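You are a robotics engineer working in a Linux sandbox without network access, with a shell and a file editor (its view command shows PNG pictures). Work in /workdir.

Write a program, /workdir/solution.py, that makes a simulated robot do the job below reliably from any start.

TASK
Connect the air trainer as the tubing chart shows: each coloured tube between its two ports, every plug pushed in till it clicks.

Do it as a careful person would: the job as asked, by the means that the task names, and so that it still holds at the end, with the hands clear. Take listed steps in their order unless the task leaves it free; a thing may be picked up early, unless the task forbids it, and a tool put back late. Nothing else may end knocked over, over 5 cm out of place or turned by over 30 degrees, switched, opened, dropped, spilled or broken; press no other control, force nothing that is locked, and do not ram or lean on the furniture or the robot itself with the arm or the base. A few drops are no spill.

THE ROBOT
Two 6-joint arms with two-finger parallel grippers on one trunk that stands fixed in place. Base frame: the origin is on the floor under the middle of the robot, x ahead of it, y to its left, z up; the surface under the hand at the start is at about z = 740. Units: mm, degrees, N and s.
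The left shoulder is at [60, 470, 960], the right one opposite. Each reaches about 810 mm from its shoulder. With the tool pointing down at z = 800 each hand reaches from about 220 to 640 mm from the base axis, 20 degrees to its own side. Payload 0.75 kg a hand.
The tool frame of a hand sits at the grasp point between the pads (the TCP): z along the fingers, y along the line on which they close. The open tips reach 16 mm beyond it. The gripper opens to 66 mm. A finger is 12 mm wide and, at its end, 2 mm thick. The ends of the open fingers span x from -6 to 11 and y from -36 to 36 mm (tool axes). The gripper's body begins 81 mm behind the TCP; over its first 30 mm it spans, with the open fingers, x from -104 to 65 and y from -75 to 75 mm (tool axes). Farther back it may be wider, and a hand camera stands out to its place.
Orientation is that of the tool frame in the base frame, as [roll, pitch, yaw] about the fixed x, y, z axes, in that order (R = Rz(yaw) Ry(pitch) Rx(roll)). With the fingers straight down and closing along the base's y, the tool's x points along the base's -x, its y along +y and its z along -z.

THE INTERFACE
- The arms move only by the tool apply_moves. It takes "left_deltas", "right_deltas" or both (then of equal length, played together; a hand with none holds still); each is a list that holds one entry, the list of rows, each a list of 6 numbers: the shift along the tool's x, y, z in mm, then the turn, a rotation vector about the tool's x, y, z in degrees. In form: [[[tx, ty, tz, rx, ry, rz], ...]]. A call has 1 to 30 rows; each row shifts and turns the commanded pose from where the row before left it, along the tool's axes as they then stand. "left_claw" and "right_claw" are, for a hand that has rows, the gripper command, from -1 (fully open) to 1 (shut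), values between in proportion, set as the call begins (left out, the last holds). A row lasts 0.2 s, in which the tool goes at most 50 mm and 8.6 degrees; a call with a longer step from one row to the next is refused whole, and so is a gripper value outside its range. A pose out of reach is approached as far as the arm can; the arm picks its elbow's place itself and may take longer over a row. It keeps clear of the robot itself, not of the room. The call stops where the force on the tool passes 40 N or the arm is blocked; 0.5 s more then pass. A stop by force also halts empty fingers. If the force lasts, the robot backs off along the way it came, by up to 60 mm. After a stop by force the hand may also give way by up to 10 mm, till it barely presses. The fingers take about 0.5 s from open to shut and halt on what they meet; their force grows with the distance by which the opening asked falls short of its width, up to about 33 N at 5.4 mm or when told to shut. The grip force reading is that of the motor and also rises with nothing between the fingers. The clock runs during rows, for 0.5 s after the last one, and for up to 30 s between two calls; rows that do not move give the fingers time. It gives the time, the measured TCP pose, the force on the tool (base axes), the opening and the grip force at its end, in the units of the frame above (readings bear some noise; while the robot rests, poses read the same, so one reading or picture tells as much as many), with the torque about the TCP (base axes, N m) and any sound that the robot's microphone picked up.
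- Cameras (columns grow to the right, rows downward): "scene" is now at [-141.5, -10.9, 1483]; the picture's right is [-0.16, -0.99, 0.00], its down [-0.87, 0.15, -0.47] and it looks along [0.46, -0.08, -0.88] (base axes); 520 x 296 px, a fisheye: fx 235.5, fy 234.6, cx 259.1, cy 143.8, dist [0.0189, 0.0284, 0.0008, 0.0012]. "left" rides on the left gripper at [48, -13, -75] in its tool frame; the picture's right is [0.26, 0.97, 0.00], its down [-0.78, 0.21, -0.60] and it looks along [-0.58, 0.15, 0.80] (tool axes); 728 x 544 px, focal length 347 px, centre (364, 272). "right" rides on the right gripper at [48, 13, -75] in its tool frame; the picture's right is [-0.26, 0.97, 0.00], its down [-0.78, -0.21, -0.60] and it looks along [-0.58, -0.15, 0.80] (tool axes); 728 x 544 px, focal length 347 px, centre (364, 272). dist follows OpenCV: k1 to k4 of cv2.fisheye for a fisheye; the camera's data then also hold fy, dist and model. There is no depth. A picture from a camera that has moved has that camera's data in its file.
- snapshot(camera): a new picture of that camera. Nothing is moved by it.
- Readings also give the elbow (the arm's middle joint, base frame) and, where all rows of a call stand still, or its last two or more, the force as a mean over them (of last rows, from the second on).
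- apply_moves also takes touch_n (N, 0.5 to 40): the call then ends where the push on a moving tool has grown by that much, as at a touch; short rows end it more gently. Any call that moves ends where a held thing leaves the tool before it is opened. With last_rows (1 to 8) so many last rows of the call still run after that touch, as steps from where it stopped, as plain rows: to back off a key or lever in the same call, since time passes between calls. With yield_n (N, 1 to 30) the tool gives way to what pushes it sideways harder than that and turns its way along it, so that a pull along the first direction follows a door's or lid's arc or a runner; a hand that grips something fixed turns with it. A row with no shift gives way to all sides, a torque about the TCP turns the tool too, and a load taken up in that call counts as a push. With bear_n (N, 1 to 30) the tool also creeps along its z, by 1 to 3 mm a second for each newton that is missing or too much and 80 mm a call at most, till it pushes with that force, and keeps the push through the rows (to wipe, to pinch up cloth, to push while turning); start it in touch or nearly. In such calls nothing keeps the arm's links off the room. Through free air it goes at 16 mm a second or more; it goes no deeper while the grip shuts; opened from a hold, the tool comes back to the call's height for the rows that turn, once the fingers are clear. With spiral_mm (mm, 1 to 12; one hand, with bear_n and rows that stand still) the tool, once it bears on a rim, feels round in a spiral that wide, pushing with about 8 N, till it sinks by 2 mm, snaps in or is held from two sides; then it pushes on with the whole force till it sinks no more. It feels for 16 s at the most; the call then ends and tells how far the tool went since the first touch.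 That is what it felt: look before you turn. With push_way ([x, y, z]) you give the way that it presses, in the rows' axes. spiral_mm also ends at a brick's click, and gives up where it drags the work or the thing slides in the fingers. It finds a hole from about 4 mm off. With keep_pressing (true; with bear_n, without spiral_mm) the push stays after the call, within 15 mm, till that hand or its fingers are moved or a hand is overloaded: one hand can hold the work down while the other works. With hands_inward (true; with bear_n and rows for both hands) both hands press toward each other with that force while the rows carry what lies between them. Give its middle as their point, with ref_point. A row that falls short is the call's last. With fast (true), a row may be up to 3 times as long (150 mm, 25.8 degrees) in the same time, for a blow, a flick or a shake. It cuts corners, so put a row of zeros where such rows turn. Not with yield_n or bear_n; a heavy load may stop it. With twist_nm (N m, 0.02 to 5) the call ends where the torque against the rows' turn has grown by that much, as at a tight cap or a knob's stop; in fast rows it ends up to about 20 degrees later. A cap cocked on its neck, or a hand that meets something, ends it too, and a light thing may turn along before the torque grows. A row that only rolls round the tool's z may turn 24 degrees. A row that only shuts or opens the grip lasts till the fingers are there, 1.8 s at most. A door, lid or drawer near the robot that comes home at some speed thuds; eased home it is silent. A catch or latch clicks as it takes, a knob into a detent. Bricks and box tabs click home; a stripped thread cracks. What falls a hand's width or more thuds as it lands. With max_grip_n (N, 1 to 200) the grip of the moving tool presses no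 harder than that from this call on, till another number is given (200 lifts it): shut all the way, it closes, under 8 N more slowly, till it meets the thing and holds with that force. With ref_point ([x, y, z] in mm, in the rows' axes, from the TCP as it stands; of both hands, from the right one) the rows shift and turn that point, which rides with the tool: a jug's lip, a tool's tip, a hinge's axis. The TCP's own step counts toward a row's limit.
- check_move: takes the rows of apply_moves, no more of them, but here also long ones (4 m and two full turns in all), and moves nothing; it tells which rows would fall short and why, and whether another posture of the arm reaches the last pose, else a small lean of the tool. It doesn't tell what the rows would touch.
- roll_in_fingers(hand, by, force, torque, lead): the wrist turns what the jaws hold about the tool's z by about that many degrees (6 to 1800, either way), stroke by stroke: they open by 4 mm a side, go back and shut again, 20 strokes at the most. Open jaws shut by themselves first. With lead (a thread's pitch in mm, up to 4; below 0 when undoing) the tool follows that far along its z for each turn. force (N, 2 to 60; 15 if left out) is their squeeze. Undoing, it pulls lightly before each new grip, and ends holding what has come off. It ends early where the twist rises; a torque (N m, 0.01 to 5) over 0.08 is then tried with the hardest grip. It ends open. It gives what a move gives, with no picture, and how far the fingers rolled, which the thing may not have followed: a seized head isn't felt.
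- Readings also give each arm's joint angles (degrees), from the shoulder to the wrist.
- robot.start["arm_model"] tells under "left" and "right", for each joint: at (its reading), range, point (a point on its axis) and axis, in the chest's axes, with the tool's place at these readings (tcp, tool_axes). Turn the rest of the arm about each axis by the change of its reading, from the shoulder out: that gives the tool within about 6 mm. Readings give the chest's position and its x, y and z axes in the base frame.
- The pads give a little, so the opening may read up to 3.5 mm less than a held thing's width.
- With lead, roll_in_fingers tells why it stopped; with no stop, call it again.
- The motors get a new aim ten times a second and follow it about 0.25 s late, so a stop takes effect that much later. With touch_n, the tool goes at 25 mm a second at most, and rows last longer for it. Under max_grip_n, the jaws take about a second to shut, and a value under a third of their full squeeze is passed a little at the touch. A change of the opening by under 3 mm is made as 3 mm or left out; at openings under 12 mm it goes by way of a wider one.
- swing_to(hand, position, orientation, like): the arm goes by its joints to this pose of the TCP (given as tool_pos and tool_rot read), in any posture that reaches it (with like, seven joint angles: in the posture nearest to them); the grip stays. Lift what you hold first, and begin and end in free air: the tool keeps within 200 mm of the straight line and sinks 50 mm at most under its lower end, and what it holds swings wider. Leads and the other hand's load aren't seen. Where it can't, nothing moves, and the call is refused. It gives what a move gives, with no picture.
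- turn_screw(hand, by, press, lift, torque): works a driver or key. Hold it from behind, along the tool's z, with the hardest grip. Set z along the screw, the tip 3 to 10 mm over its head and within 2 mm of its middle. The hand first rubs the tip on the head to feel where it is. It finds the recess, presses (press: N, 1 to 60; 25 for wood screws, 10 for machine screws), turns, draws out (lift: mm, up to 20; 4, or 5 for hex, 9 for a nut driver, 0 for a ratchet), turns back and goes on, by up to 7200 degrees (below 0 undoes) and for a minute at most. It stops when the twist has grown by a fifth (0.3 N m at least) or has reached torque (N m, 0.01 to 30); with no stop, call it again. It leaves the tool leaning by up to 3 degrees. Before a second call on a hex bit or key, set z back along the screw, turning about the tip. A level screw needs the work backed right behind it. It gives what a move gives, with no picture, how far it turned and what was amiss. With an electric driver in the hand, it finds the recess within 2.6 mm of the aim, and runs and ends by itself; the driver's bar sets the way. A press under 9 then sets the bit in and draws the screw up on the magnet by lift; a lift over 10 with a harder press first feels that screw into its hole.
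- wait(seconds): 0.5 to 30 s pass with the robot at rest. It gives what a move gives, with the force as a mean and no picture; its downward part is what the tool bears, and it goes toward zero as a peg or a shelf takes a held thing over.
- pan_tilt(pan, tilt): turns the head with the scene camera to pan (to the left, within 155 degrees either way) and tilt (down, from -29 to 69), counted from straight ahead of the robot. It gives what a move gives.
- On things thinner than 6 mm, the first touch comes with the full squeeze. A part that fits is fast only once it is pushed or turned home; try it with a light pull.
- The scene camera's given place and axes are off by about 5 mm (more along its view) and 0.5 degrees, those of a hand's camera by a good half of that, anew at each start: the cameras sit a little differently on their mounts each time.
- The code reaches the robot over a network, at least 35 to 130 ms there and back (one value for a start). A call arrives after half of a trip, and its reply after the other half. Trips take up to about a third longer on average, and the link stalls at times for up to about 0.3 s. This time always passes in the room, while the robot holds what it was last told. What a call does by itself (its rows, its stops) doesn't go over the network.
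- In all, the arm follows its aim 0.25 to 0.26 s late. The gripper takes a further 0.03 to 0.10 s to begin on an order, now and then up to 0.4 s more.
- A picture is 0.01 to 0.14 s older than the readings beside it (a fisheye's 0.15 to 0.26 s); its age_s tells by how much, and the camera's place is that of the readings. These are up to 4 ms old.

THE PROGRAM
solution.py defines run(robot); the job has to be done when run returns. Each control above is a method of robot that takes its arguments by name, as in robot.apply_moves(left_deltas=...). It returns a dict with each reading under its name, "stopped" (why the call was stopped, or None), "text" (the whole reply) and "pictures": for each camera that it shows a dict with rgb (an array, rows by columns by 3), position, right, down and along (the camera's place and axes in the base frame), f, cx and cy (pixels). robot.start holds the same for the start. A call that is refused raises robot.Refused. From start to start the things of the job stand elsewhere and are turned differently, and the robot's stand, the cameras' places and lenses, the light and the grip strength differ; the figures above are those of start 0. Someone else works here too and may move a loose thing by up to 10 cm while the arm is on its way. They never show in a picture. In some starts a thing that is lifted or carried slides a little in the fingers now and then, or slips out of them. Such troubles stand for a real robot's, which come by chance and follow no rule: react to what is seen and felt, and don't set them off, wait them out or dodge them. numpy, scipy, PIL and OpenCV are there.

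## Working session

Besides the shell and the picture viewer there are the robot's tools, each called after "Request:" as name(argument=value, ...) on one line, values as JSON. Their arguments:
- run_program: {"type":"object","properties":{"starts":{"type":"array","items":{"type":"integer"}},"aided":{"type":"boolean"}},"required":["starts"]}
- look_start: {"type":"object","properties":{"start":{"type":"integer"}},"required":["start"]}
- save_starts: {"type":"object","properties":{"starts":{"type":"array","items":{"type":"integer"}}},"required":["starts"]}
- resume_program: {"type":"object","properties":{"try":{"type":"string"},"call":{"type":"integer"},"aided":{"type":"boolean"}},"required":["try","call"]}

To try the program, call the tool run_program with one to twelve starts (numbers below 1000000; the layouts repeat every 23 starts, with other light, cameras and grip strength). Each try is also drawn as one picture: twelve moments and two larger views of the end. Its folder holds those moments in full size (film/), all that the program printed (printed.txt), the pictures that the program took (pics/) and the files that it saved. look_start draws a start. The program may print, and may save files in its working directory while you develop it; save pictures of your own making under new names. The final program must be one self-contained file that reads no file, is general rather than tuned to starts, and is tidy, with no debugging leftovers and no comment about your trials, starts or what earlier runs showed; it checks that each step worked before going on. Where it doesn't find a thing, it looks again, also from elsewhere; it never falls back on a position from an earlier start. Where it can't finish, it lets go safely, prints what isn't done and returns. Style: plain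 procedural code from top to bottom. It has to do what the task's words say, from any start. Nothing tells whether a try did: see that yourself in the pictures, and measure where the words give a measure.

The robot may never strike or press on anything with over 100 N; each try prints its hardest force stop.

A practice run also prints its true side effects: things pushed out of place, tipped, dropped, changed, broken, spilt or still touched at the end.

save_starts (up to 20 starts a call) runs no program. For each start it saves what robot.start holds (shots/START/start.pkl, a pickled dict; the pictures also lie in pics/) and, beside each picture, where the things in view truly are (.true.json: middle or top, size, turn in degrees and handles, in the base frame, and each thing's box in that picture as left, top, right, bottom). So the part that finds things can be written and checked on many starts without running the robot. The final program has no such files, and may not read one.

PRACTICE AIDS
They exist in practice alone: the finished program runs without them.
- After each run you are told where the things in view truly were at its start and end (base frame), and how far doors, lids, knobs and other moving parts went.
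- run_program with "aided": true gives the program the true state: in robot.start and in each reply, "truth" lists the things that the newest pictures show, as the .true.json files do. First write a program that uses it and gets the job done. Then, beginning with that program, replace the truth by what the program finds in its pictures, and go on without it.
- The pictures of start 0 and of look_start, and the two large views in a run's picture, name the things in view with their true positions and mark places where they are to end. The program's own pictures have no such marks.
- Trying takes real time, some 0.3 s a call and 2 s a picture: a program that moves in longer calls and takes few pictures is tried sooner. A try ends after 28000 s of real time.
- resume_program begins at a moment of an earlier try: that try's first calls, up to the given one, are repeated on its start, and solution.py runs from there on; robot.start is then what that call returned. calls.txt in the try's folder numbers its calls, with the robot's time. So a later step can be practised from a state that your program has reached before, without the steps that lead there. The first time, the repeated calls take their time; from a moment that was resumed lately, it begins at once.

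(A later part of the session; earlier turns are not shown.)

```bash
cd /workdir && ls runs/019_start0 | head -30; cat runs/019_start0/printed.txt | cut -c1-170 | head -330
```

```text
c135.pkl
c179.pkl
c248.pkl
c284.pkl
c348.pkl
c37.pkl
c415.pkl
c485.pkl
c518.pkl
c533.pkl
c600.pkl
c640.pkl
c660.pkl
c729.pkl
c781.pkl
c846.pkl
c88.pkl
calls.txt
film
film.png
log.pkl
pics
printed.txt
solution.py
trainer [517.9  60.2 779.7] -0.18133751216745905
checkpoint c37 at call 37
green call 41 [(array([457., 122., 744.]), -13), (array([472., 190., 743.]), -13)] (array([472., 190., 743.]), 1, 'left', 21)
   pick left [470.5 188.7 747. ] -13 change [-1.6 -0.9  4.4  0.   0.   0.1] match 0.99
   shut 13.9 miss [-2.2 -0.2  0.2  0.1  0.4 -0.2]
   grip [0.7 0.  0.5 0.2 0.7 0.3]
   carry [444.3 173.9 812.4] [ 2.6 -1.9 -1.7]
   carry [433.3 165.4 812.3] [ 3.9 -2.9 -2.1]
   line -26 True grip change [ 0.3  0.1 -0.3  0.3 -0.  -0.1] tip [-25.7   0.6   0.1]
   line -15 False grip change [ 0.   0.  -0.   0.1 -0.4  0. ] tip [-13.8  -0.7   0.4]
   near -9 [-9.4  0.3 -0.5] [-3.8  2.5  0.6]
   near -5 [-5.6 -0.6 -0.2] [-4.3  3.7  1.2]
   near -2 [-2.2 -1.3 -0. ] [-4.   4.   1.4]
   near 1 [ 0.8 -0.3  0.5] [-3.5  3.3  1.4]
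   near 3 [ 1.8 -0.5 -0.1] [-6.5  4.1  1.1]
   near 4 [ 1.9 -0.5 -0.3] [-6.2  3.5  5.2]
   near 4 [ 2.  -0.3 -0.2] [-1.6 -0.8  7.2]
   near 4 [ 1.8 -0.2  0. ] [-4.3  3.3  1.4]
   near 4 [ 1.9 -0.2  0. ] [-5.1  2.2  1.9]
   line -26 True grip change [-0.2 -0.1  0.2  0.1  0.7 -0. ] tip [-26.5   0.7   1.1]
   line -15 False grip change [-0.1  0.   0.1  0.4 -0.   0.2] tip [-15.3  -1.4   1.4]
   near -9 [-9.2  0.7  0.6] [-4.   2.7  0.5]
   near -5 [-5.8 -0.3 -0.6] [-3.8  3.4  0.1]
   near -2 [-1.5 -0.3  1. ] [-4.1  1.9  0.7]
   near 1 [ 0.5 -1.1  0.4] [-5.5  3.3  0.4]
   near 3 [ 2.4 -0.1  0.1] [-1.5 -0.1  1.6]
   push 4.0 [0. 0.] [ 2.6 -0.1  0.2] [-4.2  0.  -1.2] [-0.   0.3  0. ] None
   push 8.0 [0. 0.] [ 3.3 -0.1  0.4] [-7.8  2.5 -3. ] [-0.   0.2 -0.1] None
   push 10.0 [0. 0.] [ 4.1 -0.   0.2] [-9.9  2.2 -2.3] [ 0.  -0.  -0.2] None
   push 10.0 [0. 0.] [4.3 0.  0.2] [-10.7   1.3  -3.8] [ 0.  -0.  -0.1] None
   push 10.0 [1.5 0. ] [ 4.5 -0.3 -0.1] [-11.3   1.8  -2.5] [-0.3 -0.4  0.3] None
   push 10.0 [-1.5  0. ] [9.3 0.1 0.4] [-7.8 -3.4  3. ] [-0.1 -0.   0.3] None
   push 14.0 [-1.5  0. ] [ 9.3 -0.   0.6] [-17.1   3.1  -1.5] [-0.   0.2 -0.2] None
   push 18.0 [-1.5  0. ] [ 9.7 -0.   0.6] [-18.8   0.4   0.5] [-0.1  0.1  0.1] None
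  [call 85 apply_moves] None {'heard': 'snap'}
   push 22.0 [0. 0.] [14.5 -0.2  1.1] [-22.8   0.8  -4.8] [-0.4 -0.9 -0.3] snap
checkpoint c88 at call 88
green call 91 [(array([471., 107., 746.]), -5)] (array([471., 107., 746.]), 2, 'left', 21)
   pick left [470.  106.4 747.6] -5 change [-0.7 -0.4  1.8  0.   0.  -0.3] match 0.97
   shut 14.1 miss [-0.4  0.1  0.8  0.2 -0.   0.1]
   grip [ 0.6  0.1 -0.4  3.1  0.4 -0.3]
   carry [433.5  85.7 813.3] [ 3.5 -4.5 -3.5]
   line -26 True grip change [-0.1  0.   0.1  2.1  0.4  0.1] tip [-25.6  -0.3   2.1]
   line -15 False grip change [-0.  -0.   0.   0.5  0.1  0. ] tip [-13.1   0.2   2.7]
   near -9 [-9.  -1.4  1. ] [-4.6  4.3  2.1]
   near -5 [-3.9  1.3 -0.1] [-3.8  4.1  0.7]
   near -2 [-2.3 -0.6  0.4] [-3.7  4.2  1. ]
   near 1 [-0.3  0.   0. ] [-3.2  4.6  0.2]
   near 3 [ 1.6 -0.6 -0. ] [-5.2  4.6  1.6]
   near 4 [ 1.7 -0.6 -0.1] [-6.6  4.9  1.8]
   near 4 [ 1.8 -0.2 -1.1] [-2.  -0.2  3.5]
   near 4 [ 1.2 -0.2 -0.3] [-3.   1.1 -2.5]
   near 4 [ 1.7 -0.3 -0.7] [ 1.1 -3.2 -2.3]
   line -26 True grip change [-0.2  0.   0.1 -1.  -1.1  0.5] tip [-26.7   1.6   2. ]
   line -15 True grip change [-0.1  0.   0.1 -0.6  0.1  0. ] tip [-15.6  -0.2   0.8]
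   ring [0.  0.1 0.1]
   near -9 [-8.6 -0.5  1.3] [-3.9  5.1  0.7]
   near -5 [-5.7 -1.6  0. ] [-4.4  4.2  0.2]
   near -2 [-2.3 -0.  -0.2] [-3.9  5.2  0.7]
   near 1 [ 1.2  0.1 -0.2] [-3.9  4.7  1.6]
   near 3 [ 2.5 -0.2 -0.5] [-6.1  5.5  3.7]
   push 4.0 [0. 0.] [ 3.  -0.  -0.2] [-6.9  3.3 -0.9] [ 0.1  0.4 -0.1] None
   push 8.0 [0. 0.] [ 5.6 -0.1  0.1] [-6.  -0.8 -3.6] [-0.1 -0.2  0. ] None
   push 10.0 [0. 0.] [7.6 0.  0.3] [-11.4   2.3  -2.9] [-0.  -0.2 -0.3] None
   push 14.0 [0. 0.] [ 9.4 -0.1  0.2] [-18.3   6.1  -2. ] [ 0.1 -0.2 -0.1] None
   push 18.0 [0. 0.] [10.7 -0.2  0.2] [-24.6   5.7  -0.7] [-0.  -0.1 -0.1] None
  [call 132 apply_moves] None {'heard': 'snap'}
   push 22.0 [0. 0.] [14.6 -0.1  0.8] [-27.5   6.3  -1.3] [-0.2 -0.2  0.1] snap
checkpoint c135 at call 135
red call 143 [(array([475.,  40., 745.]), -27), (array([409., -96., 747.]), -26)] (array([409., -96., 747.]), 5, 'right', 21)
   pick right [407.7 -95.1 747.5] -26 change [-1.1  0.7  0.9  0.   0.   0.1] match 1.00
   shut 13.9 miss [ 0.9  1.   0.6  0.1 -0.3  0.1]
   grip [-0.3 -0.1  1.  -1.2  1.5  0.6]
   carry [423.9 -92.7 811.8] [ 3.1  5.2 -1.4]
   carry [433.5 -89.9 811.7] [ 2.7  5.4 -2.7]
   line -26 True grip change [-0.5  0.1  0.3 -0.8 -0.2 -0.3] tip [-26.3  -0.8   3.4]
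   line -15 False grip change [-0.4  0.1  0.3  0.1  0.4 -0. ] tip [-14.1   0.2   1.4]
   near -9 [-8.4 -0.3  0.4] [-3.5 -3.5  2. ]
   near -5 [-4.8  1.4  1.3] [-4.4 -3.6  0.5]
   near -2 [-2.3  1.2 -0.1] [-4.2 -4.7  0.8]
   near 1 [ 0.6  0.3 -0.6] [-4.6 -4.6  1.3]
   near 3 [ 0.7  0.4 -0.7] [-7.1 -5.8  2.7]
   near 4 [ 0.7  0.4 -0.7] [-6.8 -5.2  1.8]
   near 4 [2.  0.3 0. ] [-2.6 -0.7 -2.2]
   near 4 [ 2.7  0.3 -0.2] [ 1.7  4.1 -1.4]
   push 4.0 [0. 0.] [ 2.8  0.4 -0.1] [-5.4 -2.1 -1.1] [0.1 0.2 0.2] None
   push 8.0 [0. 0.] [ 3.8 -0.  -0.3] [-8.1 -0.7 -2.2] [0.1 0.  0.2] None
   push 10.0 [0. 0.] [ 4.9  0.1 -0.5] [-11.4  -2.1  -2.4] [0.1 0.  0.1] None
   push 10.0 [0. 0.] [ 7.4  0.1 -0. ] [-11.5  -1.5  -2.4] [ 0.4 -0.1 -0.1] None
   push 14.0 [0. 0.] [ 8.   0.3 -0.2] [-20.6  -5.1   0. ] [ 0.   0.  -0.1] None
   push 18.0 [0. 0.] [ 8.6  0.3 -0.5] [-27.   -6.5  -0.6] [-0.1  0.1 -0.2] None
   push 22.0 [1.5 0. ] [10.7  0.3 -0.6] [-29.2  -8.1  -0.4] [-0.  -0.7  0.1] None
   push 22.0 [1.5 0. ] [12.2  0.4 -0.4] [-30.4  -9.6  -0.3] [-0.  -0.4  0.1] None
  [call 176 apply_moves] None {'heard': 'snap'}
   push 22.0 [1.5 0. ] [14.8  0.3 -0.4] [-28.   -6.   -1.9] [ 0.1 -0.4 -0.1] snap
checkpoint c179 at call 179
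red call 183 [(array([475.,  39., 746.]), -26)] (array([475.,  39., 746.]), 0, 'left', 21)
   pick left [473.9  39.6 747.6] -26 change [-1.2  0.3  1.8  0.   0.   0.2] match 0.99
   shut 13.9 miss [ 0.8  0.8  0.9  0.3 -0.   0. ]
   grip [ 0.1  0.2 -0.9  0.7 -0.2 -1.3]
   carry [383.5 100.1 813.7] [ 2.5 -3.7 -2.2]
   carry [396.8 189.6 813.7] [ 3.5 -2.9 -1.4]
   carry [434.6 219.4 813.7] [-2.7  3.4  0.3]
   line -26 True grip change [ 0.2  0.  -0.3 -0.  -0.1  0.2] tip [-26.7  -1.4   2.2]
   line -15 True grip change [-0.4 -0.1  0.5  0.7  0.8  0.3] tip [-16.4  -0.8   0.5]
   ring [-0.  -0.2  0.1]
   near -9 [-9.7 -0.4  0.8] [-3.4  2.4  0.3]
   near -5 [-4.6 -1.8  1.1] [-3.8  2.9  1.7]
   near -2 [-2.6  0.  -0.2] [-4.2  2.9  1.2]
   near 1 [0.  0.3 0.2] [-3.9  2.8  1. ]
   near 3 [ 1.  -0.4 -0.1] [-7.1  3.5  2.4]
   near 4 [ 1.3 -0.4 -0.1] [-8.6  2.1  5.8]
   near 4 [ 1.4 -0.3 -0.1] [-9.9  2.8  5.3]
   near 4 [ 1.4 -0.4 -0.4] [-5.6  1.8  7.3]
   near 4 [ 1.4 -0.4 -0.5] [-5.  -0.2  4.3]
   line -26 True grip change [ 0.6 -0.1 -0.5 -1.  -2.3  0.6] tip [-25.2  -0.6   2.4]
   line -15 True grip change [-0.3 -0.   0.3  0.2  0.5  0.1] tip [-14.9   0.8   1.3]
   ring [-0.  -0.2 -0. ]
   near -9 [-9.4 -0.6  0.2] [-3.7  1.9  1.3]
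   near -5 [-5.4 -0.7 -0. ] [-4.1  1.9  0.8]
   near -2 [-2.5  0.5 -0. ] [-3.8  2.3  1.6]
   near 1 [ 0.2  0.8 -0.8] [-4.2  2.4  1.6]
   near 3 [ 1.3  0.1 -0.2] [-6.   3.3  2. ]
   near 4 [ 1.5  0.  -0.3] [-8.5  3.5  3.4]
   near 4 [ 1.5  0.1 -0.2] [-8.5  4.5  4.3]
   near 4 [ 1.5 -0.1 -0.2] [-7.   3.6  3.8]
   near 4 [ 1.6 -0.1 -0.1] [-7.   4.   1.6]
   line -26 True grip change [ 0.2 -0.1 -0.2 -0.3 -0.1  0. ] tip [-26.7  -0.6   2. ]
   line -15 True grip change [-0.2 -0.   0.3  0.2  0.2  0.1] tip [-15.8  -0.9   1.1]
   ring [-0.  -0.1  0.2]
   near -9 [-9.3 -0.3  0.6] [-2.8  2.7  1. ]
   near -5 [-4.4 -2.1  0.9] [-4.5  2.   0.2]
   near -2 [-2.8 -1.4 -0.2] [-4.6  2.2  0.5]
   near 1 [ 0.3  0.8 -0.5] [-4.3  3.2  2.1]
   near 3 [1.7 0.1 0.1] [-4.6  2.3  1.7]
   near 4 [ 1.9 -0.1 -0. ] [-9.   5.7  4.4]
   near 4 [ 2.7 -0.4  0.1] [-5.  4.  4.]
   push 4.0 [0. 0.] [ 3.3 -0.2  0.3] [-4.9  2.1 -1.1] [-0.1  0.4  0. ] None
   push 8.0 [0. 0.] [ 4.3 -0.3  0.2] [-8.  -0.7 -3.6] [-0.2  0.1  0.4] None
   push 10.0 [0. 0.] [ 4.7 -0.3  0.3] [-11.1   1.2  -3.1] [-0.1  0.1 -0.1] None
   push 10.0 [1.5 0. ] [ 4.9 -0.3  0.2] [-11.5   2.7  -3.2] [-0.5 -0.4 -0.1] None
   push 10.0 [-1.5  0. ] [9.5 0.  0.7] [-7.3 -1.3 -2.3] [-0.3  0.1  0.1] None
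   push 14.0 [-1.5  0. ] [10.4 -0.1  0.7] [-17.7   0.8  -2.8] [-0.1 -0.2  0. ] None
  [call 245 apply_moves] None {'heard': 'snap'}
   push 18.0 [-1.5  0. ] [14.2  0.   0.9] [-15.3   1.   -6.4] [-0.1 -0.4 -0.3] snap
checkpoint c248 at call 248
orange call 252 [(array([ 402., -153.,  751.]), 28), (array([ 433., -214.,  748.]), 28)] (array([ 402., -153.,  751.]), 7, 'right', 13)
   pick right [ 400.6 -153.3  748.9] 27 change [-1.   0.2 -2.3  0.   0.  -0.5] match 1.00
   shut 13.9 miss [-1.  -0.7 -0.6 -0.1  0.2 -0.2]
   grip [ 3.3 -0.2  0.7  0.6 -1.2 -1.2]
   carry [ 421.5 -172.6  811.9] [-2.7 -3.4 -0.3]
   carry [ 432.2 -181.4  811.9] [-2.8 -2.3  0.4]
   line -26 True grip change [-0.9  0.2  1.1  0.1  2.4  0.1] tip [-27.1  -0.6  -0.6]
   line -15 True grip change [-0.2  0.1  0.2  0.1  0.4 -0.1] tip [-15.    2.    0.4]
   ring [ 0.   0.1 -0. ]
   near -9 [-10.1   0.7  -0.8] [-3.3 -2.9  1.3]
   near -5 [-5.4  0.  -0.7] [-4.5 -2.1  0.3]
   near -2 [-2.5  0.8 -0. ] [-4.5 -2.8  0.7]
   near 1 [ 0.4  0.8 -0.4] [-4.2 -2.7  0.8]
   near 3 [1.8 0.3 0.1] [-4.  -2.  -0.6]
   near 4 [ 2.9  0.4 -0.5] [-5.6 -3.4  3.3]
   push 4.0 [0. 0.] [ 3.8  0.3 -0. ] [-3.2 -0.5 -1. ] [0.2 0.2 0.1] None
   push 8.0 [0. 0.] [ 6.7 -0.1  0.3] [-6.6 -0.7 -3.2] [ 0.3 -0.2 -0.2] None
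   push 12.0 [0. 0.] [ 7.8 -0.  -0. ] [-17.3  -4.9  -1. ] [ 0.1 -0.  -0.1] None
   push 16.0 [0. 0.] [ 8.1  0.  -0.2] [-24.2  -5.3  -0.2] [-0.1  0.1  0. ] None
   push 20.0 [0. 0.] [ 8.5  0.1 -0.5] [-25.3  -4.4   2.4] [ 0.   0.1 -0.1] None
   push 22.0 [1.5 0. ] [11.1 -0.1 -0.3] [-28.7  -4.7  -0.6] [-0.1 -0.6 -0. ] None
  [call 281 apply_moves] None {'heard': 'snap'}
   push 22.0 [1.5 0. ] [15.4 -0.1  0.2] [-30.5  -6.1   0.2] [ 0.2 -0.7 -0.1] snap
checkpoint c284 at call 284
orange call 287 [(array([ 485., -220.,  748.]), 19)] (array([ 485., -220.,  748.]), 9, 'right', 13)
   pick right [ 484.3 -219.8  748.4] 19 change [-1.2  0.1  0.7  0.   0.  -0.2] match 1.00
   shut 13.9 miss [ 0.3 -0.2 -1.  -0.1 -0.1  0.2]
   grip [ 1.  -0.1  0.7  0.5 -1.  -1.1]
   carry [ 431.2 -288.1  811.8] [ 3.3  1.3 -2. ]
   carry [ 433.9 -355.   811.8] [ 0.5 -0.1 -2.1]
   line -26 True grip change [-0.1  0.1  0.2 -0.3  1.4 -0.3] tip [-26.7   0.8  -0.4]
   line -15 True grip change [-0.6  0.1  0.7 -0.6  1.7 -0.1] tip [-14.7   1.9  -0.7]
   ring [-0.  -0.   0.1]
   near -9 [-9.8  0.9 -0.8] [1.2 0.3 0.2]
   near -5 [-6.8 -0.1 -0.2] [-3.9 -0.5  1. ]
   near -2 [-3.3  0.7 -1.3] [-3.8  0.5  0.5]
   near 1 [ 0.1  0.6 -1.2] [-3.1 -0.9  0.2]
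   near 3 [ 1.7  0.2 -0.2] [-2.7 -0.6 -1.1]
   near 4 [ 1.8 -0.  -0.2] [-5.5 -1.  -3. ]
   near 4 [ 1.8 -0.1 -0.2] [-3.7 -1.3 -2.2]
   near 4 [ 1.8 -0.  -0.2] [-2.   0.5 -4.9]
   near 4 [ 1.9 -0.1 -0.2] [-4.   0.1 -2.4]
   line -26 True grip change [-0.1 -0.   0.  -0.8  0.6 -0.1] tip [-25.5   2.1   1.2]
   line -15 False grip change [-0.  -0.   0.2 -0.2 -1.1  0.3] tip [-13.8   1.1   0.7]
   near -9 [-9.6  1.5 -0.2] [-3.9 -0.9  1.5]
   near -5 [-5.7  1.2 -0.1] [-3.9  0.4  0.4]
   near -2 [-2.6  0.6 -1.2] [-4.4  0.3  1.2]
   near 1 [-0.3  0.9 -1.3] [-3.8  0.1  0.8]
   near 3 [ 0.9  0.4 -0.9] [-3.8 -0.2  0.7]
   near 4 [ 1.7 -0.2  0.2] [-2.3 -1.  -2.1]
   near 4 [ 1.6 -0.2  0.3] [-3.8  0.9 -5.1]
   near 4 [ 1.6 -0.1  0.3] [-2.5  1.5 -2.5]
   near 4 [ 2.1 -0.2  0.1] [-2.3  0.4 -2.2]
   line -26 True grip change [ 0.  -0.  -0.1 -0.3  0.4 -0. ] tip [-26.6   0.9  -0.2]
   line -15 True grip change [-0.2  0.1  0.2 -0.2  0.3  0.1] tip [-16.4   1.   -0.1]
   ring [-0.  -0.  -0.1]
   near -9 [-10.8   0.9  -0.9] [-3.3 -0.8  0.8]
   near -5 [-5.2  0.7  0.3] [-3.9 -0.2  1.8]
   near -2 [-3.2  1.4 -1. ] [-4.2 -0.7  1.1]
   near 1 [-1.2  0.6 -1.5] [-2.9 -0.4  0.7]
   near 3 [1.5 0.1 0.3] [-4.2 -0.5  0.6]
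   near 4 [ 2.5 -0.1 -0.4] [-4.4 -0.2  2.8]
   push 4.0 [0. 0.] [ 2.8 -0.1 -0.2] [-6.2 -1.8 -1.4] [ 0.6  0.4 -0.8] None
   push 8.0 [0. 0.] [ 4.7  0.1 -0.2] [-8.3 -1.1 -3.1] [ 0.7 -0.  -0.6] None
   push 10.0 [0. 0.] [ 6.1 -0.  -0.2] [-13.2  -2.1  -3.8] [ 0.4 -0.2 -0.2] None
   push 14.0 [0. 0.] [ 6.5  0.1 -0.2] [-20.   -2.2  -1.3] [ 0.4 -0.1 -0.3] None
   push 18.0 [0. 0.] [ 6.8  0.1 -0.2] [-24.2  -2.5  -0.8] [ 0.2 -0.2 -0.1] None
  [call 345 apply_moves] None {'heard': 'snap'}
   push 22.0 [1.5 0. ] [14.8  0.1  1.7] [-21.5  -1.4  -7.5] [ 0.4 -1.5 -0.4] snap
checkpoint c348 at call 348
yellow call 351 [(array([ 397., -250.,  748.]), -36), (array([ 378., -288.,  746.]), -24)] (array([ 378., -288.,  746.]), 4, 'right', 21)
   pick right [ 377.5 -287.   747.4] -23 change [-0.9  1.1  1.1  0.   0.   0.8] match 0.87
   shut 13.9 miss [ 1.3  1.   2.5  0.1 -0.2  0.2]
   grip [ 0.  -0.  -0.2 -1.4  0.8 -0.2]
   carry [ 325.1 -233.1  813.1] [ 1.1  3.5 -2.1]
   carry [ 317.  -152.   813.1] [-2.3 -3.8  0.9]
   carry [378.4 -71.1 813.1] [-2.9 -4.2  0.1]
   carry [434.1 -44.2 813.1] [-3.6 -4.6  0.4]
   line -26 True grip change [-0.8  0.1  0.5  0.1  0.3 -0.5] tip [-28.1  -0.7  -2.8]
   line -15 True grip change [-0.2  0.1  0.2  0.3 -0.2  0.2] tip [-14.8  -1.1  -1.4]
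   ring [ 0.   0.2 -0.2]
   near -9 [-9.5 -0.9 -1.5] [-4.8 -5.3  1.2]
   near -5 [-6.2 -0.1 -1.4] [-4.7 -5.1  1. ]
   near -2 [-1.5  0.3 -0.4] [-5.  -5.3  0.4]
   near 1 [-0.4  1.4 -0.8] [-8.8 -7.9  3.1]
   near 3 [-0.3  1.3 -1. ] [-2.7  0.2  3. ]
   near 4 [-0.3  1.3 -1. ] [-1.1  3.5  3.7]
   near 4 [-0.3  1.2 -1. ] [1.1 4.7 1.1]
   near 4 [-0.4  0.7 -1.6] [ 1.7  5.9 -0.6]
   near 4 [-0.4  0.6 -1.5] [ 3.1  6.7 -0.2]
   line -26 True grip change [-0.   0.2 -0.1  0.1  0.4 -0.2] tip [-23.7  -0.6  -1.4]
   line -15 False grip change [-0.   0.  -0.  -0.  -0.4  0.3] tip [-14.8   0.6   0.7]
   near -9 [-8.9  0.7 -0.7] [-4.4 -5.7  1. ]
   near -5 [-4.5  0.9 -0.9] [-3.7 -5.   2.2]
   near -2 [-2.   0.2  0. ] [-3.6 -4.7  0.8]
   near 1 [0.3 1.2 0.6] [-5.8 -5.6  2. ]
   near 3 [0.9 0.6 0.3] [-7.1 -5.7  1.2]
   near 4 [0.9 0.5 0.2] [-7.5 -5.7  2.6]
   near 4 [1.1 0.6 0.1] [-10.1  -7.6   8.3]
   near 4 [1.1 0.6 0. ] [-0.1  2.6  4.4]
   near 4 [1.1 0.4 0.1] [-2.5 -0.7  1.7]
   line -26 True grip change [ 0.3 -0.1 -0.2 -0.3 -0.3 -0.2] tip [-24.4  -0.8   3.5]
   line -15 True grip change [-0.1  0.1  0.1  0.  -0.3  0.2] tip [-15.5  -0.5   1. ]
   ring [0.  0.  0.1]
   near -9 [-8.8  0.8 -0.4] [-4.6 -4.4  0.2]
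   near -5 [-5.6  0.2  0. ] [-4.9 -4.8  0.7]
   near -2 [-1.7  0.6 -0.5] [-5.2 -5.6  0.4]
   near 1 [ 1.1 -0.1  0. ] [1.6 1.2 2.1]
   near 3 [1.5 0.1 0. ] [-9.5 -8.4  3.5]
   near 4 [ 1.7  0.2 -0.1] [-7.4 -4.3  8. ]
   near 4 [ 1.6  0.1 -0. ] [-4.5 -2.9  5.5]
   near 4 [ 1.7  0.1 -0. ] [-1.2  1.6  5.6]
   near 4 [ 1.7  0.1 -0. ] [-1.2  1.8  3.3]
checkpoint c415 at call 415
yellow call 424 [(array([ 356., -115.,  749.]), -95), (array([420., -46., 749.]), 1)] (array([420., -46., 749.]), 3, 'right', 28)
   pick right [419.1 -45.3 749. ] 0 change [-0.6  0.3 -0.2  0.   0.  -0.7] match 0.99
   shut 13.9 miss [ 0.  -0.1  0.2  0.1 -0.  -0.2]
   grip [ 2.  -0.2  0.2 -0.1  2.8  0.9]
   carry [424.9   4.7 812.4] [-3.2 -4.3  1. ]
   carry [430.5  30.7 812. ] [-3.4 -4.8  1.4]
   line -26 True grip change [-1.1  0.6  0.6 -0.4  1.2  0.1] tip [-26.4  -1.8  -1.2]
   line -15 False grip change [-0.5  0.1  0.4 -0.5  0.4 -0.1] tip [-15.9   0.4  -0.3]
   near -9 [-8.9  1.6 -0.2] [-1.6 -0.1  0.1]
   near -5 [-5.  -1.8 -0.9] [-3.9 -5.4  1.9]
   near -2 [-1.8 -0.6 -1.3] [-4.2 -4.8  1.2]
   near 1 [-0.4  0.7 -0. ] [-5.9 -6.5  2.4]
   near 3 [-0.3  0.8 -0.1] [-11.   -9.6   4.6]
   near 4 [-0.2  1.  -0.7] [-4.1 -1.9  4.9]
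   near 4 [-0.3  0.9 -0.7] [-0.5  2.3  1.3]
   near 4 [-0.4  0.8 -0.6] [1.4 5.6 0.1]
   near 4 [-0.3  0.9 -0.6] [ 2.2  5.6 -0.2]
   line -26 False grip change [ 0.2 -0.  -0.1  0.4 -1.2 -0.6] tip [-24.1  -4.1   1.5]
   line -15 False grip change [ 0.   0.   0.   0.2 -0.1 -0.1] tip [-14.9  -1.8  -0.7]
   near -9 [-8.8 -1.  -0.9] [-3.5 -4.9  0. ]
   near -5 [-5.6  0.3 -0.3] [-4.9 -3.5  1.7]
   near -2 [-2.3 -0.6 -0.5] [-4.9 -4.9  1.7]
   near 1 [-0.1  0.8 -0.6] [-8.9 -8.3  3.4]
   near 3 [-0.1  0.9 -0.7] [-5.2 -4.6  5.1]
   near 4 [-0.1  0.9 -0.6] [-1.1  2.7  2.3]
   near 4 [-0.1  0.8 -0.6] [-0.4  3.   0.3]
   near 4 [-0.1  0.8 -0.6] [2.3 5.3 0.4]
   near 4 [-0.2  0.8 -0.7] [0.3 3.8 0.3]
   line -26 False grip change [-0.1 -0.   0.  -0.1  0.2 -0.3] tip [-23.8  -0.8   3. ]
   line -15 False grip change [ 0.2  0.  -0.  -0.2 -0.6  0.2] tip [-13.3  -0.4   2.1]
   near -9 [-9.6 -1.4 -0.3] [-4.4 -5.6  0.8]
   near -5 [-5.1 -0.4 -0.4] [-4.7 -4.9  1.3]
   near -2 [-1.9 -0.7  0.3] [-4.6 -4.6  1.2]
   near 1 [0.2 0.4 0.4] [-3.5 -5.8  1.5]
   near 3 [0.4 0.5 0.3] [-10.   -9.5   4.4]
   near 4 [0.7 0.5 0.3] [-12.6 -12.1   5.8]
   near 4 [ 0.7  0.9 -0.6] [-4.8 -2.7  7.1]
   near 4 [ 0.6  0.7 -0.7] [-2.5  1.1  1.2]
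   near 4 [ 0.6  0.7 -0.7] [-0.3  2.3  0.7]
checkpoint c485 at call 485
yellow call 488 [(array([374., -31., 749.]), -85), (array([421.,  39., 746.]), 4)] (array([421.,  39., 746.]), 3, 'left', 21)
   pick left [420.7  38.4 747.7] 3 change [-0.6 -0.7  1.5  0.   0.  -0.8] match 1.00
   shut 13.9 miss [0.2 2.1 0.6 0.3 0.4 0.2]
   grip [-0.6  0.2 -0.1 -0.2  1.8  1.2]
   carry [435.   36.1 812.8] [ 3.4 -6.4 -2.5]
   line -26 True grip change [-0.3  0.   0.3 -0.3  0.2 -0.1] tip [-26.4  -0.7   1.4]
   line -15 True grip change [-0.2  0.   0.   0.2  0.2  0.1] tip [-14.5   1.5   0.2]
   ring [0.  0.3 0.2]
   near -9 [-9.5 -1.5  1.7] [-4.8  3.8  1. ]
   near -5 [-4.7 -0.2 -0.2] [-4.6  5.4  1.8]
   near -2 [-2.4 -0.4 -0.3] [-4.3  5.   1.5]
   near 1 [-0.4 -1.5 -0.2] [-3.8  5.3  1.6]
   near 3 [ 1.6 -0.3  0.2] [-2.4  1.  -0.7]
   near 4 [ 2.  -0.3  0. ] [-5.7  6.  -0.3]
   near 4 [ 2.3 -0.3  0. ] [-3.9  2.8  1.6]
   push 4.0 [0. 0.] [ 2.9 -0.2  0.1] [-8.4  3.5 -0.9] [ 0.   0.3 -0.1] None
   push 8.0 [0. 0.] [ 4.3 -0.4  0.3] [-9.9  3.8 -1.6] [ 0.1  0.1 -0.1] None
   push 10.0 [0. 0.] [ 7.7 -0.2  0.6] [-7.9 -0.1 -3.3] [-0.3 -0.3 -0.1] None
   push 14.0 [0. 0.] [ 9.4 -0.   0.6] [-16.8   3.5  -2.1] [-0.1 -0.2 -0. ] None
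  [call 515 apply_moves] None {'heard': 'snap'}
   push 18.0 [0. 0.] [14.5 -0.   0.5] [-19.2   1.4  -3.8] [-0.1 -0.3  0.2] snap
checkpoint c518 at call 518
yellow call 522 [(array([377., -32., 748.]), -88)] (array([377., -32., 748.]), 4, 'left', 28)
   pick left [376.4 -30.4 749.1] -88 change [-1.   1.1  1.4  0.   0.   0.1] match 0.88
   shut 0.0 miss [ 2.4 -1.5  8.1 -0.6 -0.3  0.1]
checkpoint c533 at call 533
yellow call 537 [(array([372., -32., 747.]), -124)] (array([372., -32., 747.]), 4, 'left', 28)
   pick left [370.6 -31.9 746.9] -124 change [-1.1  0.3  0.2  0.   0.  -0.1] match 0.98
   shut 14.0 miss [-0.8  1.8 -0.5  0.5  0.4 -0. ]
   grip [ 1.5  0.2  0.4  0.3 -0.5 -1.3]
```

```bash
cd /workdir && cat tmp/lag2.py; cat tmp/v2.py; cat summ.sh; ls runs; du -sh runs; df -h . | tail -1
```

```text
import sys; sys.path.insert(0,'/workdir'); sys.path.insert(0,'/workdir/tmp')
from lag import *
np.set_printoptions(precision=2)
D=lagdata(sys.argv[1])
st=pickle.load(open('shots/0/start.pkl','rb'))
for h in HANDS:
    arm=describe_arm(st,h)
    E=[d for d in D if d['h']==h and d['z']>765 and (d['x']<480 or d['z']>810) and np.abs(d['a']-d['q']).max()<2.5]
    print(h)
    for i in range(0,len(E),16):
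        G=E[i:i+16]
        res=np.array([d['a']-d['q']-np.where(d['last']>0,LEAD_UP,LEAD_DOWN) for d in G])
        cart=np.array([(lambda c:np.r_[c[0],turn_vector(c[1])])(compose(invert(chain(arm,d['q'])[0]),chain(arm,d['q']+r)[0])) for d,r in zip(G,res)])
        print(G[0]['n'], np.median(res,0), res.std(0), np.median(cart,0))
import sys; sys.path.insert(0,'/workdir')
from lib import *; from harness import *; from mont import mont
import glob
fs=sorted(sum([glob.glob(a) for a in sys.argv[3:]],[]))
ims=[]; s=float(sys.argv[2])
for f in fs:
    j,v,t=load_view(f); im=v['rgb'].astype(np.uint8)[:,:,::-1]
    u=290 if v['hand']=='left' else 728-410
    im=cv2.resize(im[160:340,u:u+120][::-1,::-1],None,fx=s,fy=s,interpolation=cv2.INTER_CUBIC)
    cv2.putText(im,f.split('/')[-1][:-4],(5,20),0,0.6,(0,255,255),2); ims.append(im)
mont(ims,'tmp/m.png',int(sys.argv[1]),1)
ls -dt runs/* | head -${1:-1}
002_start1
004_start0
005_start0
006_start0
006_start5
006_start9
007_start0
008_start9
009_start9
010_start0
011_start0
012_start0
013_start0
014_start0
015_start0
016_start0
017_start0
018_start0
019_start0
575M	runs
/dev/vda        252G  2.9G   79G   4% /
```

```bash
cd /workdir && cat tmp/lag.py; python3 tmp/lag2.py runs/019_start0 2>&1 | tail -50; head -5 runs/019_start0/calls.txt | cut -c1-400
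```

```text
import sys; sys.path.insert(0,'/workdir')
from lib import *; from harness import *
import re
def lagdata(run):
    s=int(re.search(r'start(\d+)',run).group(1))
    L=pickle.load(open(run+'/log.pkl','rb'))
    st=pickle.load(open('shots/%d/start.pkl'%s,'rb'))
    D=[]
    for h in HANDS:
        arm=describe_arm(st,h); aim=read_tool(st,h); q=arm['angles']; a=q.copy()
        for n,name,kw,r in L:
            if name=='apply_moves' and h+'_deltas' in kw:
                rows=kw[h+'_deltas'][0]; a0=a
                for row in rows:
                    ap=a; aim=compose(aim,(np.array(row[:3]),turn(*row[3:]))); a=solve_joints(arm,aim,a)[0]
                q1=solve_joints(arm,read_tool(r,h),np.array(r[h+'_joint angles'])[JOINTS])[0]
                D.append(dict(h=h,n=n,q0=q,q=q1,a0=a0,a=a,last=a-ap,rows=len(rows),F=np.array(r[h+'_force']),z=r[h+'_tool_pos'][2],x=r[h+'_tool_pos'][0],op=r[h+'_grip_width']))
                q=q1
                if r['stopped']: aim=read_tool(r,h); a=q
    return D
if __name__=='__main__':
    np.set_printoptions(precision=2)
    D=lagdata(sys.argv[1])
    for h in HANDS:
        E=[d for d in D if d['h']==h and d['z']>765 and (d['x']<480 or d['z']>810) and np.abs(d['a']-d['q']).max()<2]
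        print(h,len(E))
        for k in range(6):
            line='j%d'%k
            for lo,hi in ((-99,-4),(-4,-1.5),(-1.5,-0.5),(-0.5,-0.1),(0.1,0.5),(0.5,1.5),(1.5,4),(4,99)):
                v=[d['a'][k]-d['q'][k] for d in E if lo<d['last'][k]<hi and (d['q'][k]-d['q0'][k])*lo>0 and abs(d['q'][k]-d['q0'][k])>0.08]
                line+=' | %5.2f~%.2f %3d'%(np.mean(v),np.std(v),len(v)) if v else ' |'+' '*15
            print(line)
left
2 [-0.1   0.19  0.01 -0.47 -0.25  0.25] [0.36 0.29 0.27 0.38 0.31 0.32] [-0.45  0.63  0.91  0.03 -0.17  0.09]
50 [-0.03 -0.01  0.18 -0.47 -0.3   0.3 ] [0.26 0.21 0.24 0.24 0.23 0.29] [-0.39  0.5   0.37  0.07 -0.31  0.25]
95 [ 0.02  0.01  0.29 -0.41 -0.45  0.18] [0.19 0.33 0.45 0.25 0.31 0.3 ] [ 0.4   0.38 -0.74  0.12 -0.28  0.2 ]
182 [ 0.07  0.07  0.14 -0.76 -0.4   0.33] [0.3  0.45 0.49 0.48 0.38 0.47] [-0.06  0.44  1.66 -0.16 -0.3   0.4 ]
226 [ 0.14 -0.08  0.28 -0.46 -0.41  0.26] [0.28 0.31 0.3  0.48 0.27 0.41] [ 0.46  0.26  0.22  0.1  -0.28  0.35]
518 [ 0.32 -0.06  0.78  0.17 -0.6  -0.34] [0.36 0.8  0.55 0.48 0.34 0.39] [ 1.49 -3.16  2.36  0.27 -0.02  0.21]
547 [ 0.25 -0.62  0.72 -0.45 -0.67  0.59] [0.14 0.35 0.3  0.41 0.2  0.44] [ 1.19 -2.65 -3.06  0.54 -0.28  0.2 ]
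584 [ 0.29 -0.03  0.46 -0.45 -0.57  0.28] [0.24 0.41 0.4  0.42 0.27 0.33] [ 1.67 -1.75  0.53  0.06 -0.21  0.31]
656 [ 0.62 -0.18  0.35 -0.07 -0.45 -0.05] [0.34 0.19 0.22 0.43 0.2  0.31] [ 1.83 -1.65  0.35  0.11 -0.1   0.33]
right
1 [ 0.07  0.06 -0.04 -0.26 -0.11  0.04] [0.29 0.24 0.39 0.42 0.27 0.36] [-0.38 -0.73 -0.35 -0.01 -0.17 -0.1 ]
151 [ 0.11 -0.19  0.24 -0.26 -0.4   0.18] [0.23 0.35 0.29 0.3  0.27 0.25] [ 0.25  0.73 -1.47 -0.08 -0.27 -0.15]
264 [ 0.   -0.24  0.29 -0.94 -0.35  0.6 ] [0.23 0.26 0.18 0.54 0.21 0.34] [-0.26 -1.88 -0.42  0.35 -0.45 -0.32]
328 [ 0.14 -0.12  0.28 -0.76 -0.17  0.39] [0.34 0.19 0.17 0.52 0.25 0.41] [-0.05 -0.73 -0.4   0.15 -0.35 -0.36]
367 [ 0.11 -0.69  0.68 -0.23 -0.43  0.04] [0.2  0.4  0.27 0.19 0.26 0.28] [-0.04  1.02 -4.03 -0.55 -0.42 -0.22]
419 [ 0.22 -0.48  0.49 -0.35 -0.34  0.31] [0.2  0.3  0.52 0.29 0.28 0.33] [ 1.25  2.66 -2.43 -0.45 -0.17 -0.24]
465 [ 0.2  -0.42  0.27 -0.34 -0.19  0.29] [0.34 0.39 0.39 0.43 0.37 0.42] [-1.31  3.02 -3.06 -0.41 -0.25 -0.14]
607 [ 0.15 -0.51 -0.06 -0.13 -0.24 -0.05] [0.33 0.43 0.67 0.28 0.38 0.31] [-0.66  2.32 -3.58 -0.5  -0.05 -0.32]
678 [ 0.04  0.03 -0.44 -0.91  0.16  0.15] [0.12 0.18 0.15 0.53 0.21 0.58] [-2.92  1.22 -0.53  0.09 -0.47 -0.38]
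725 [ 0.09  0.02 -0.5  -0.81  0.19  0.46] [0.28 0.19 0.31 0.47 0.29 0.48] [-2.71  1.73 -0.59  0.2  -0.43 -0.34]
761 [ 0.14  0.11 -0.43 -0.49  0.06  0.45] [0.28 0.23 0.32 0.3  0.22 0.28] [-1.35  1.96 -0.41 -0.01 -0.27 -0.23]
811 [ 0.18 -0.09 -0.33 -0.58  0.03  0.36] [0.26 0.31 0.4  0.3  0.33 0.44] [-1.86  3.03 -2.28 -0.17 -0.44 -0.22]
852 [ 0.29 -0.04 -0.36 -0.69 -0.07  0.37] [0.35 0.29 0.33 0.26 0.16 0.36] [-1.32  2.21 -1.06  0.07 -0.53 -0.4 ]
1 2.4 s apply_moves
2 4.6 s apply_moves
3 4.7 s snapshot
4 6.3 s apply_moves
5 6.4 s snapshot
```

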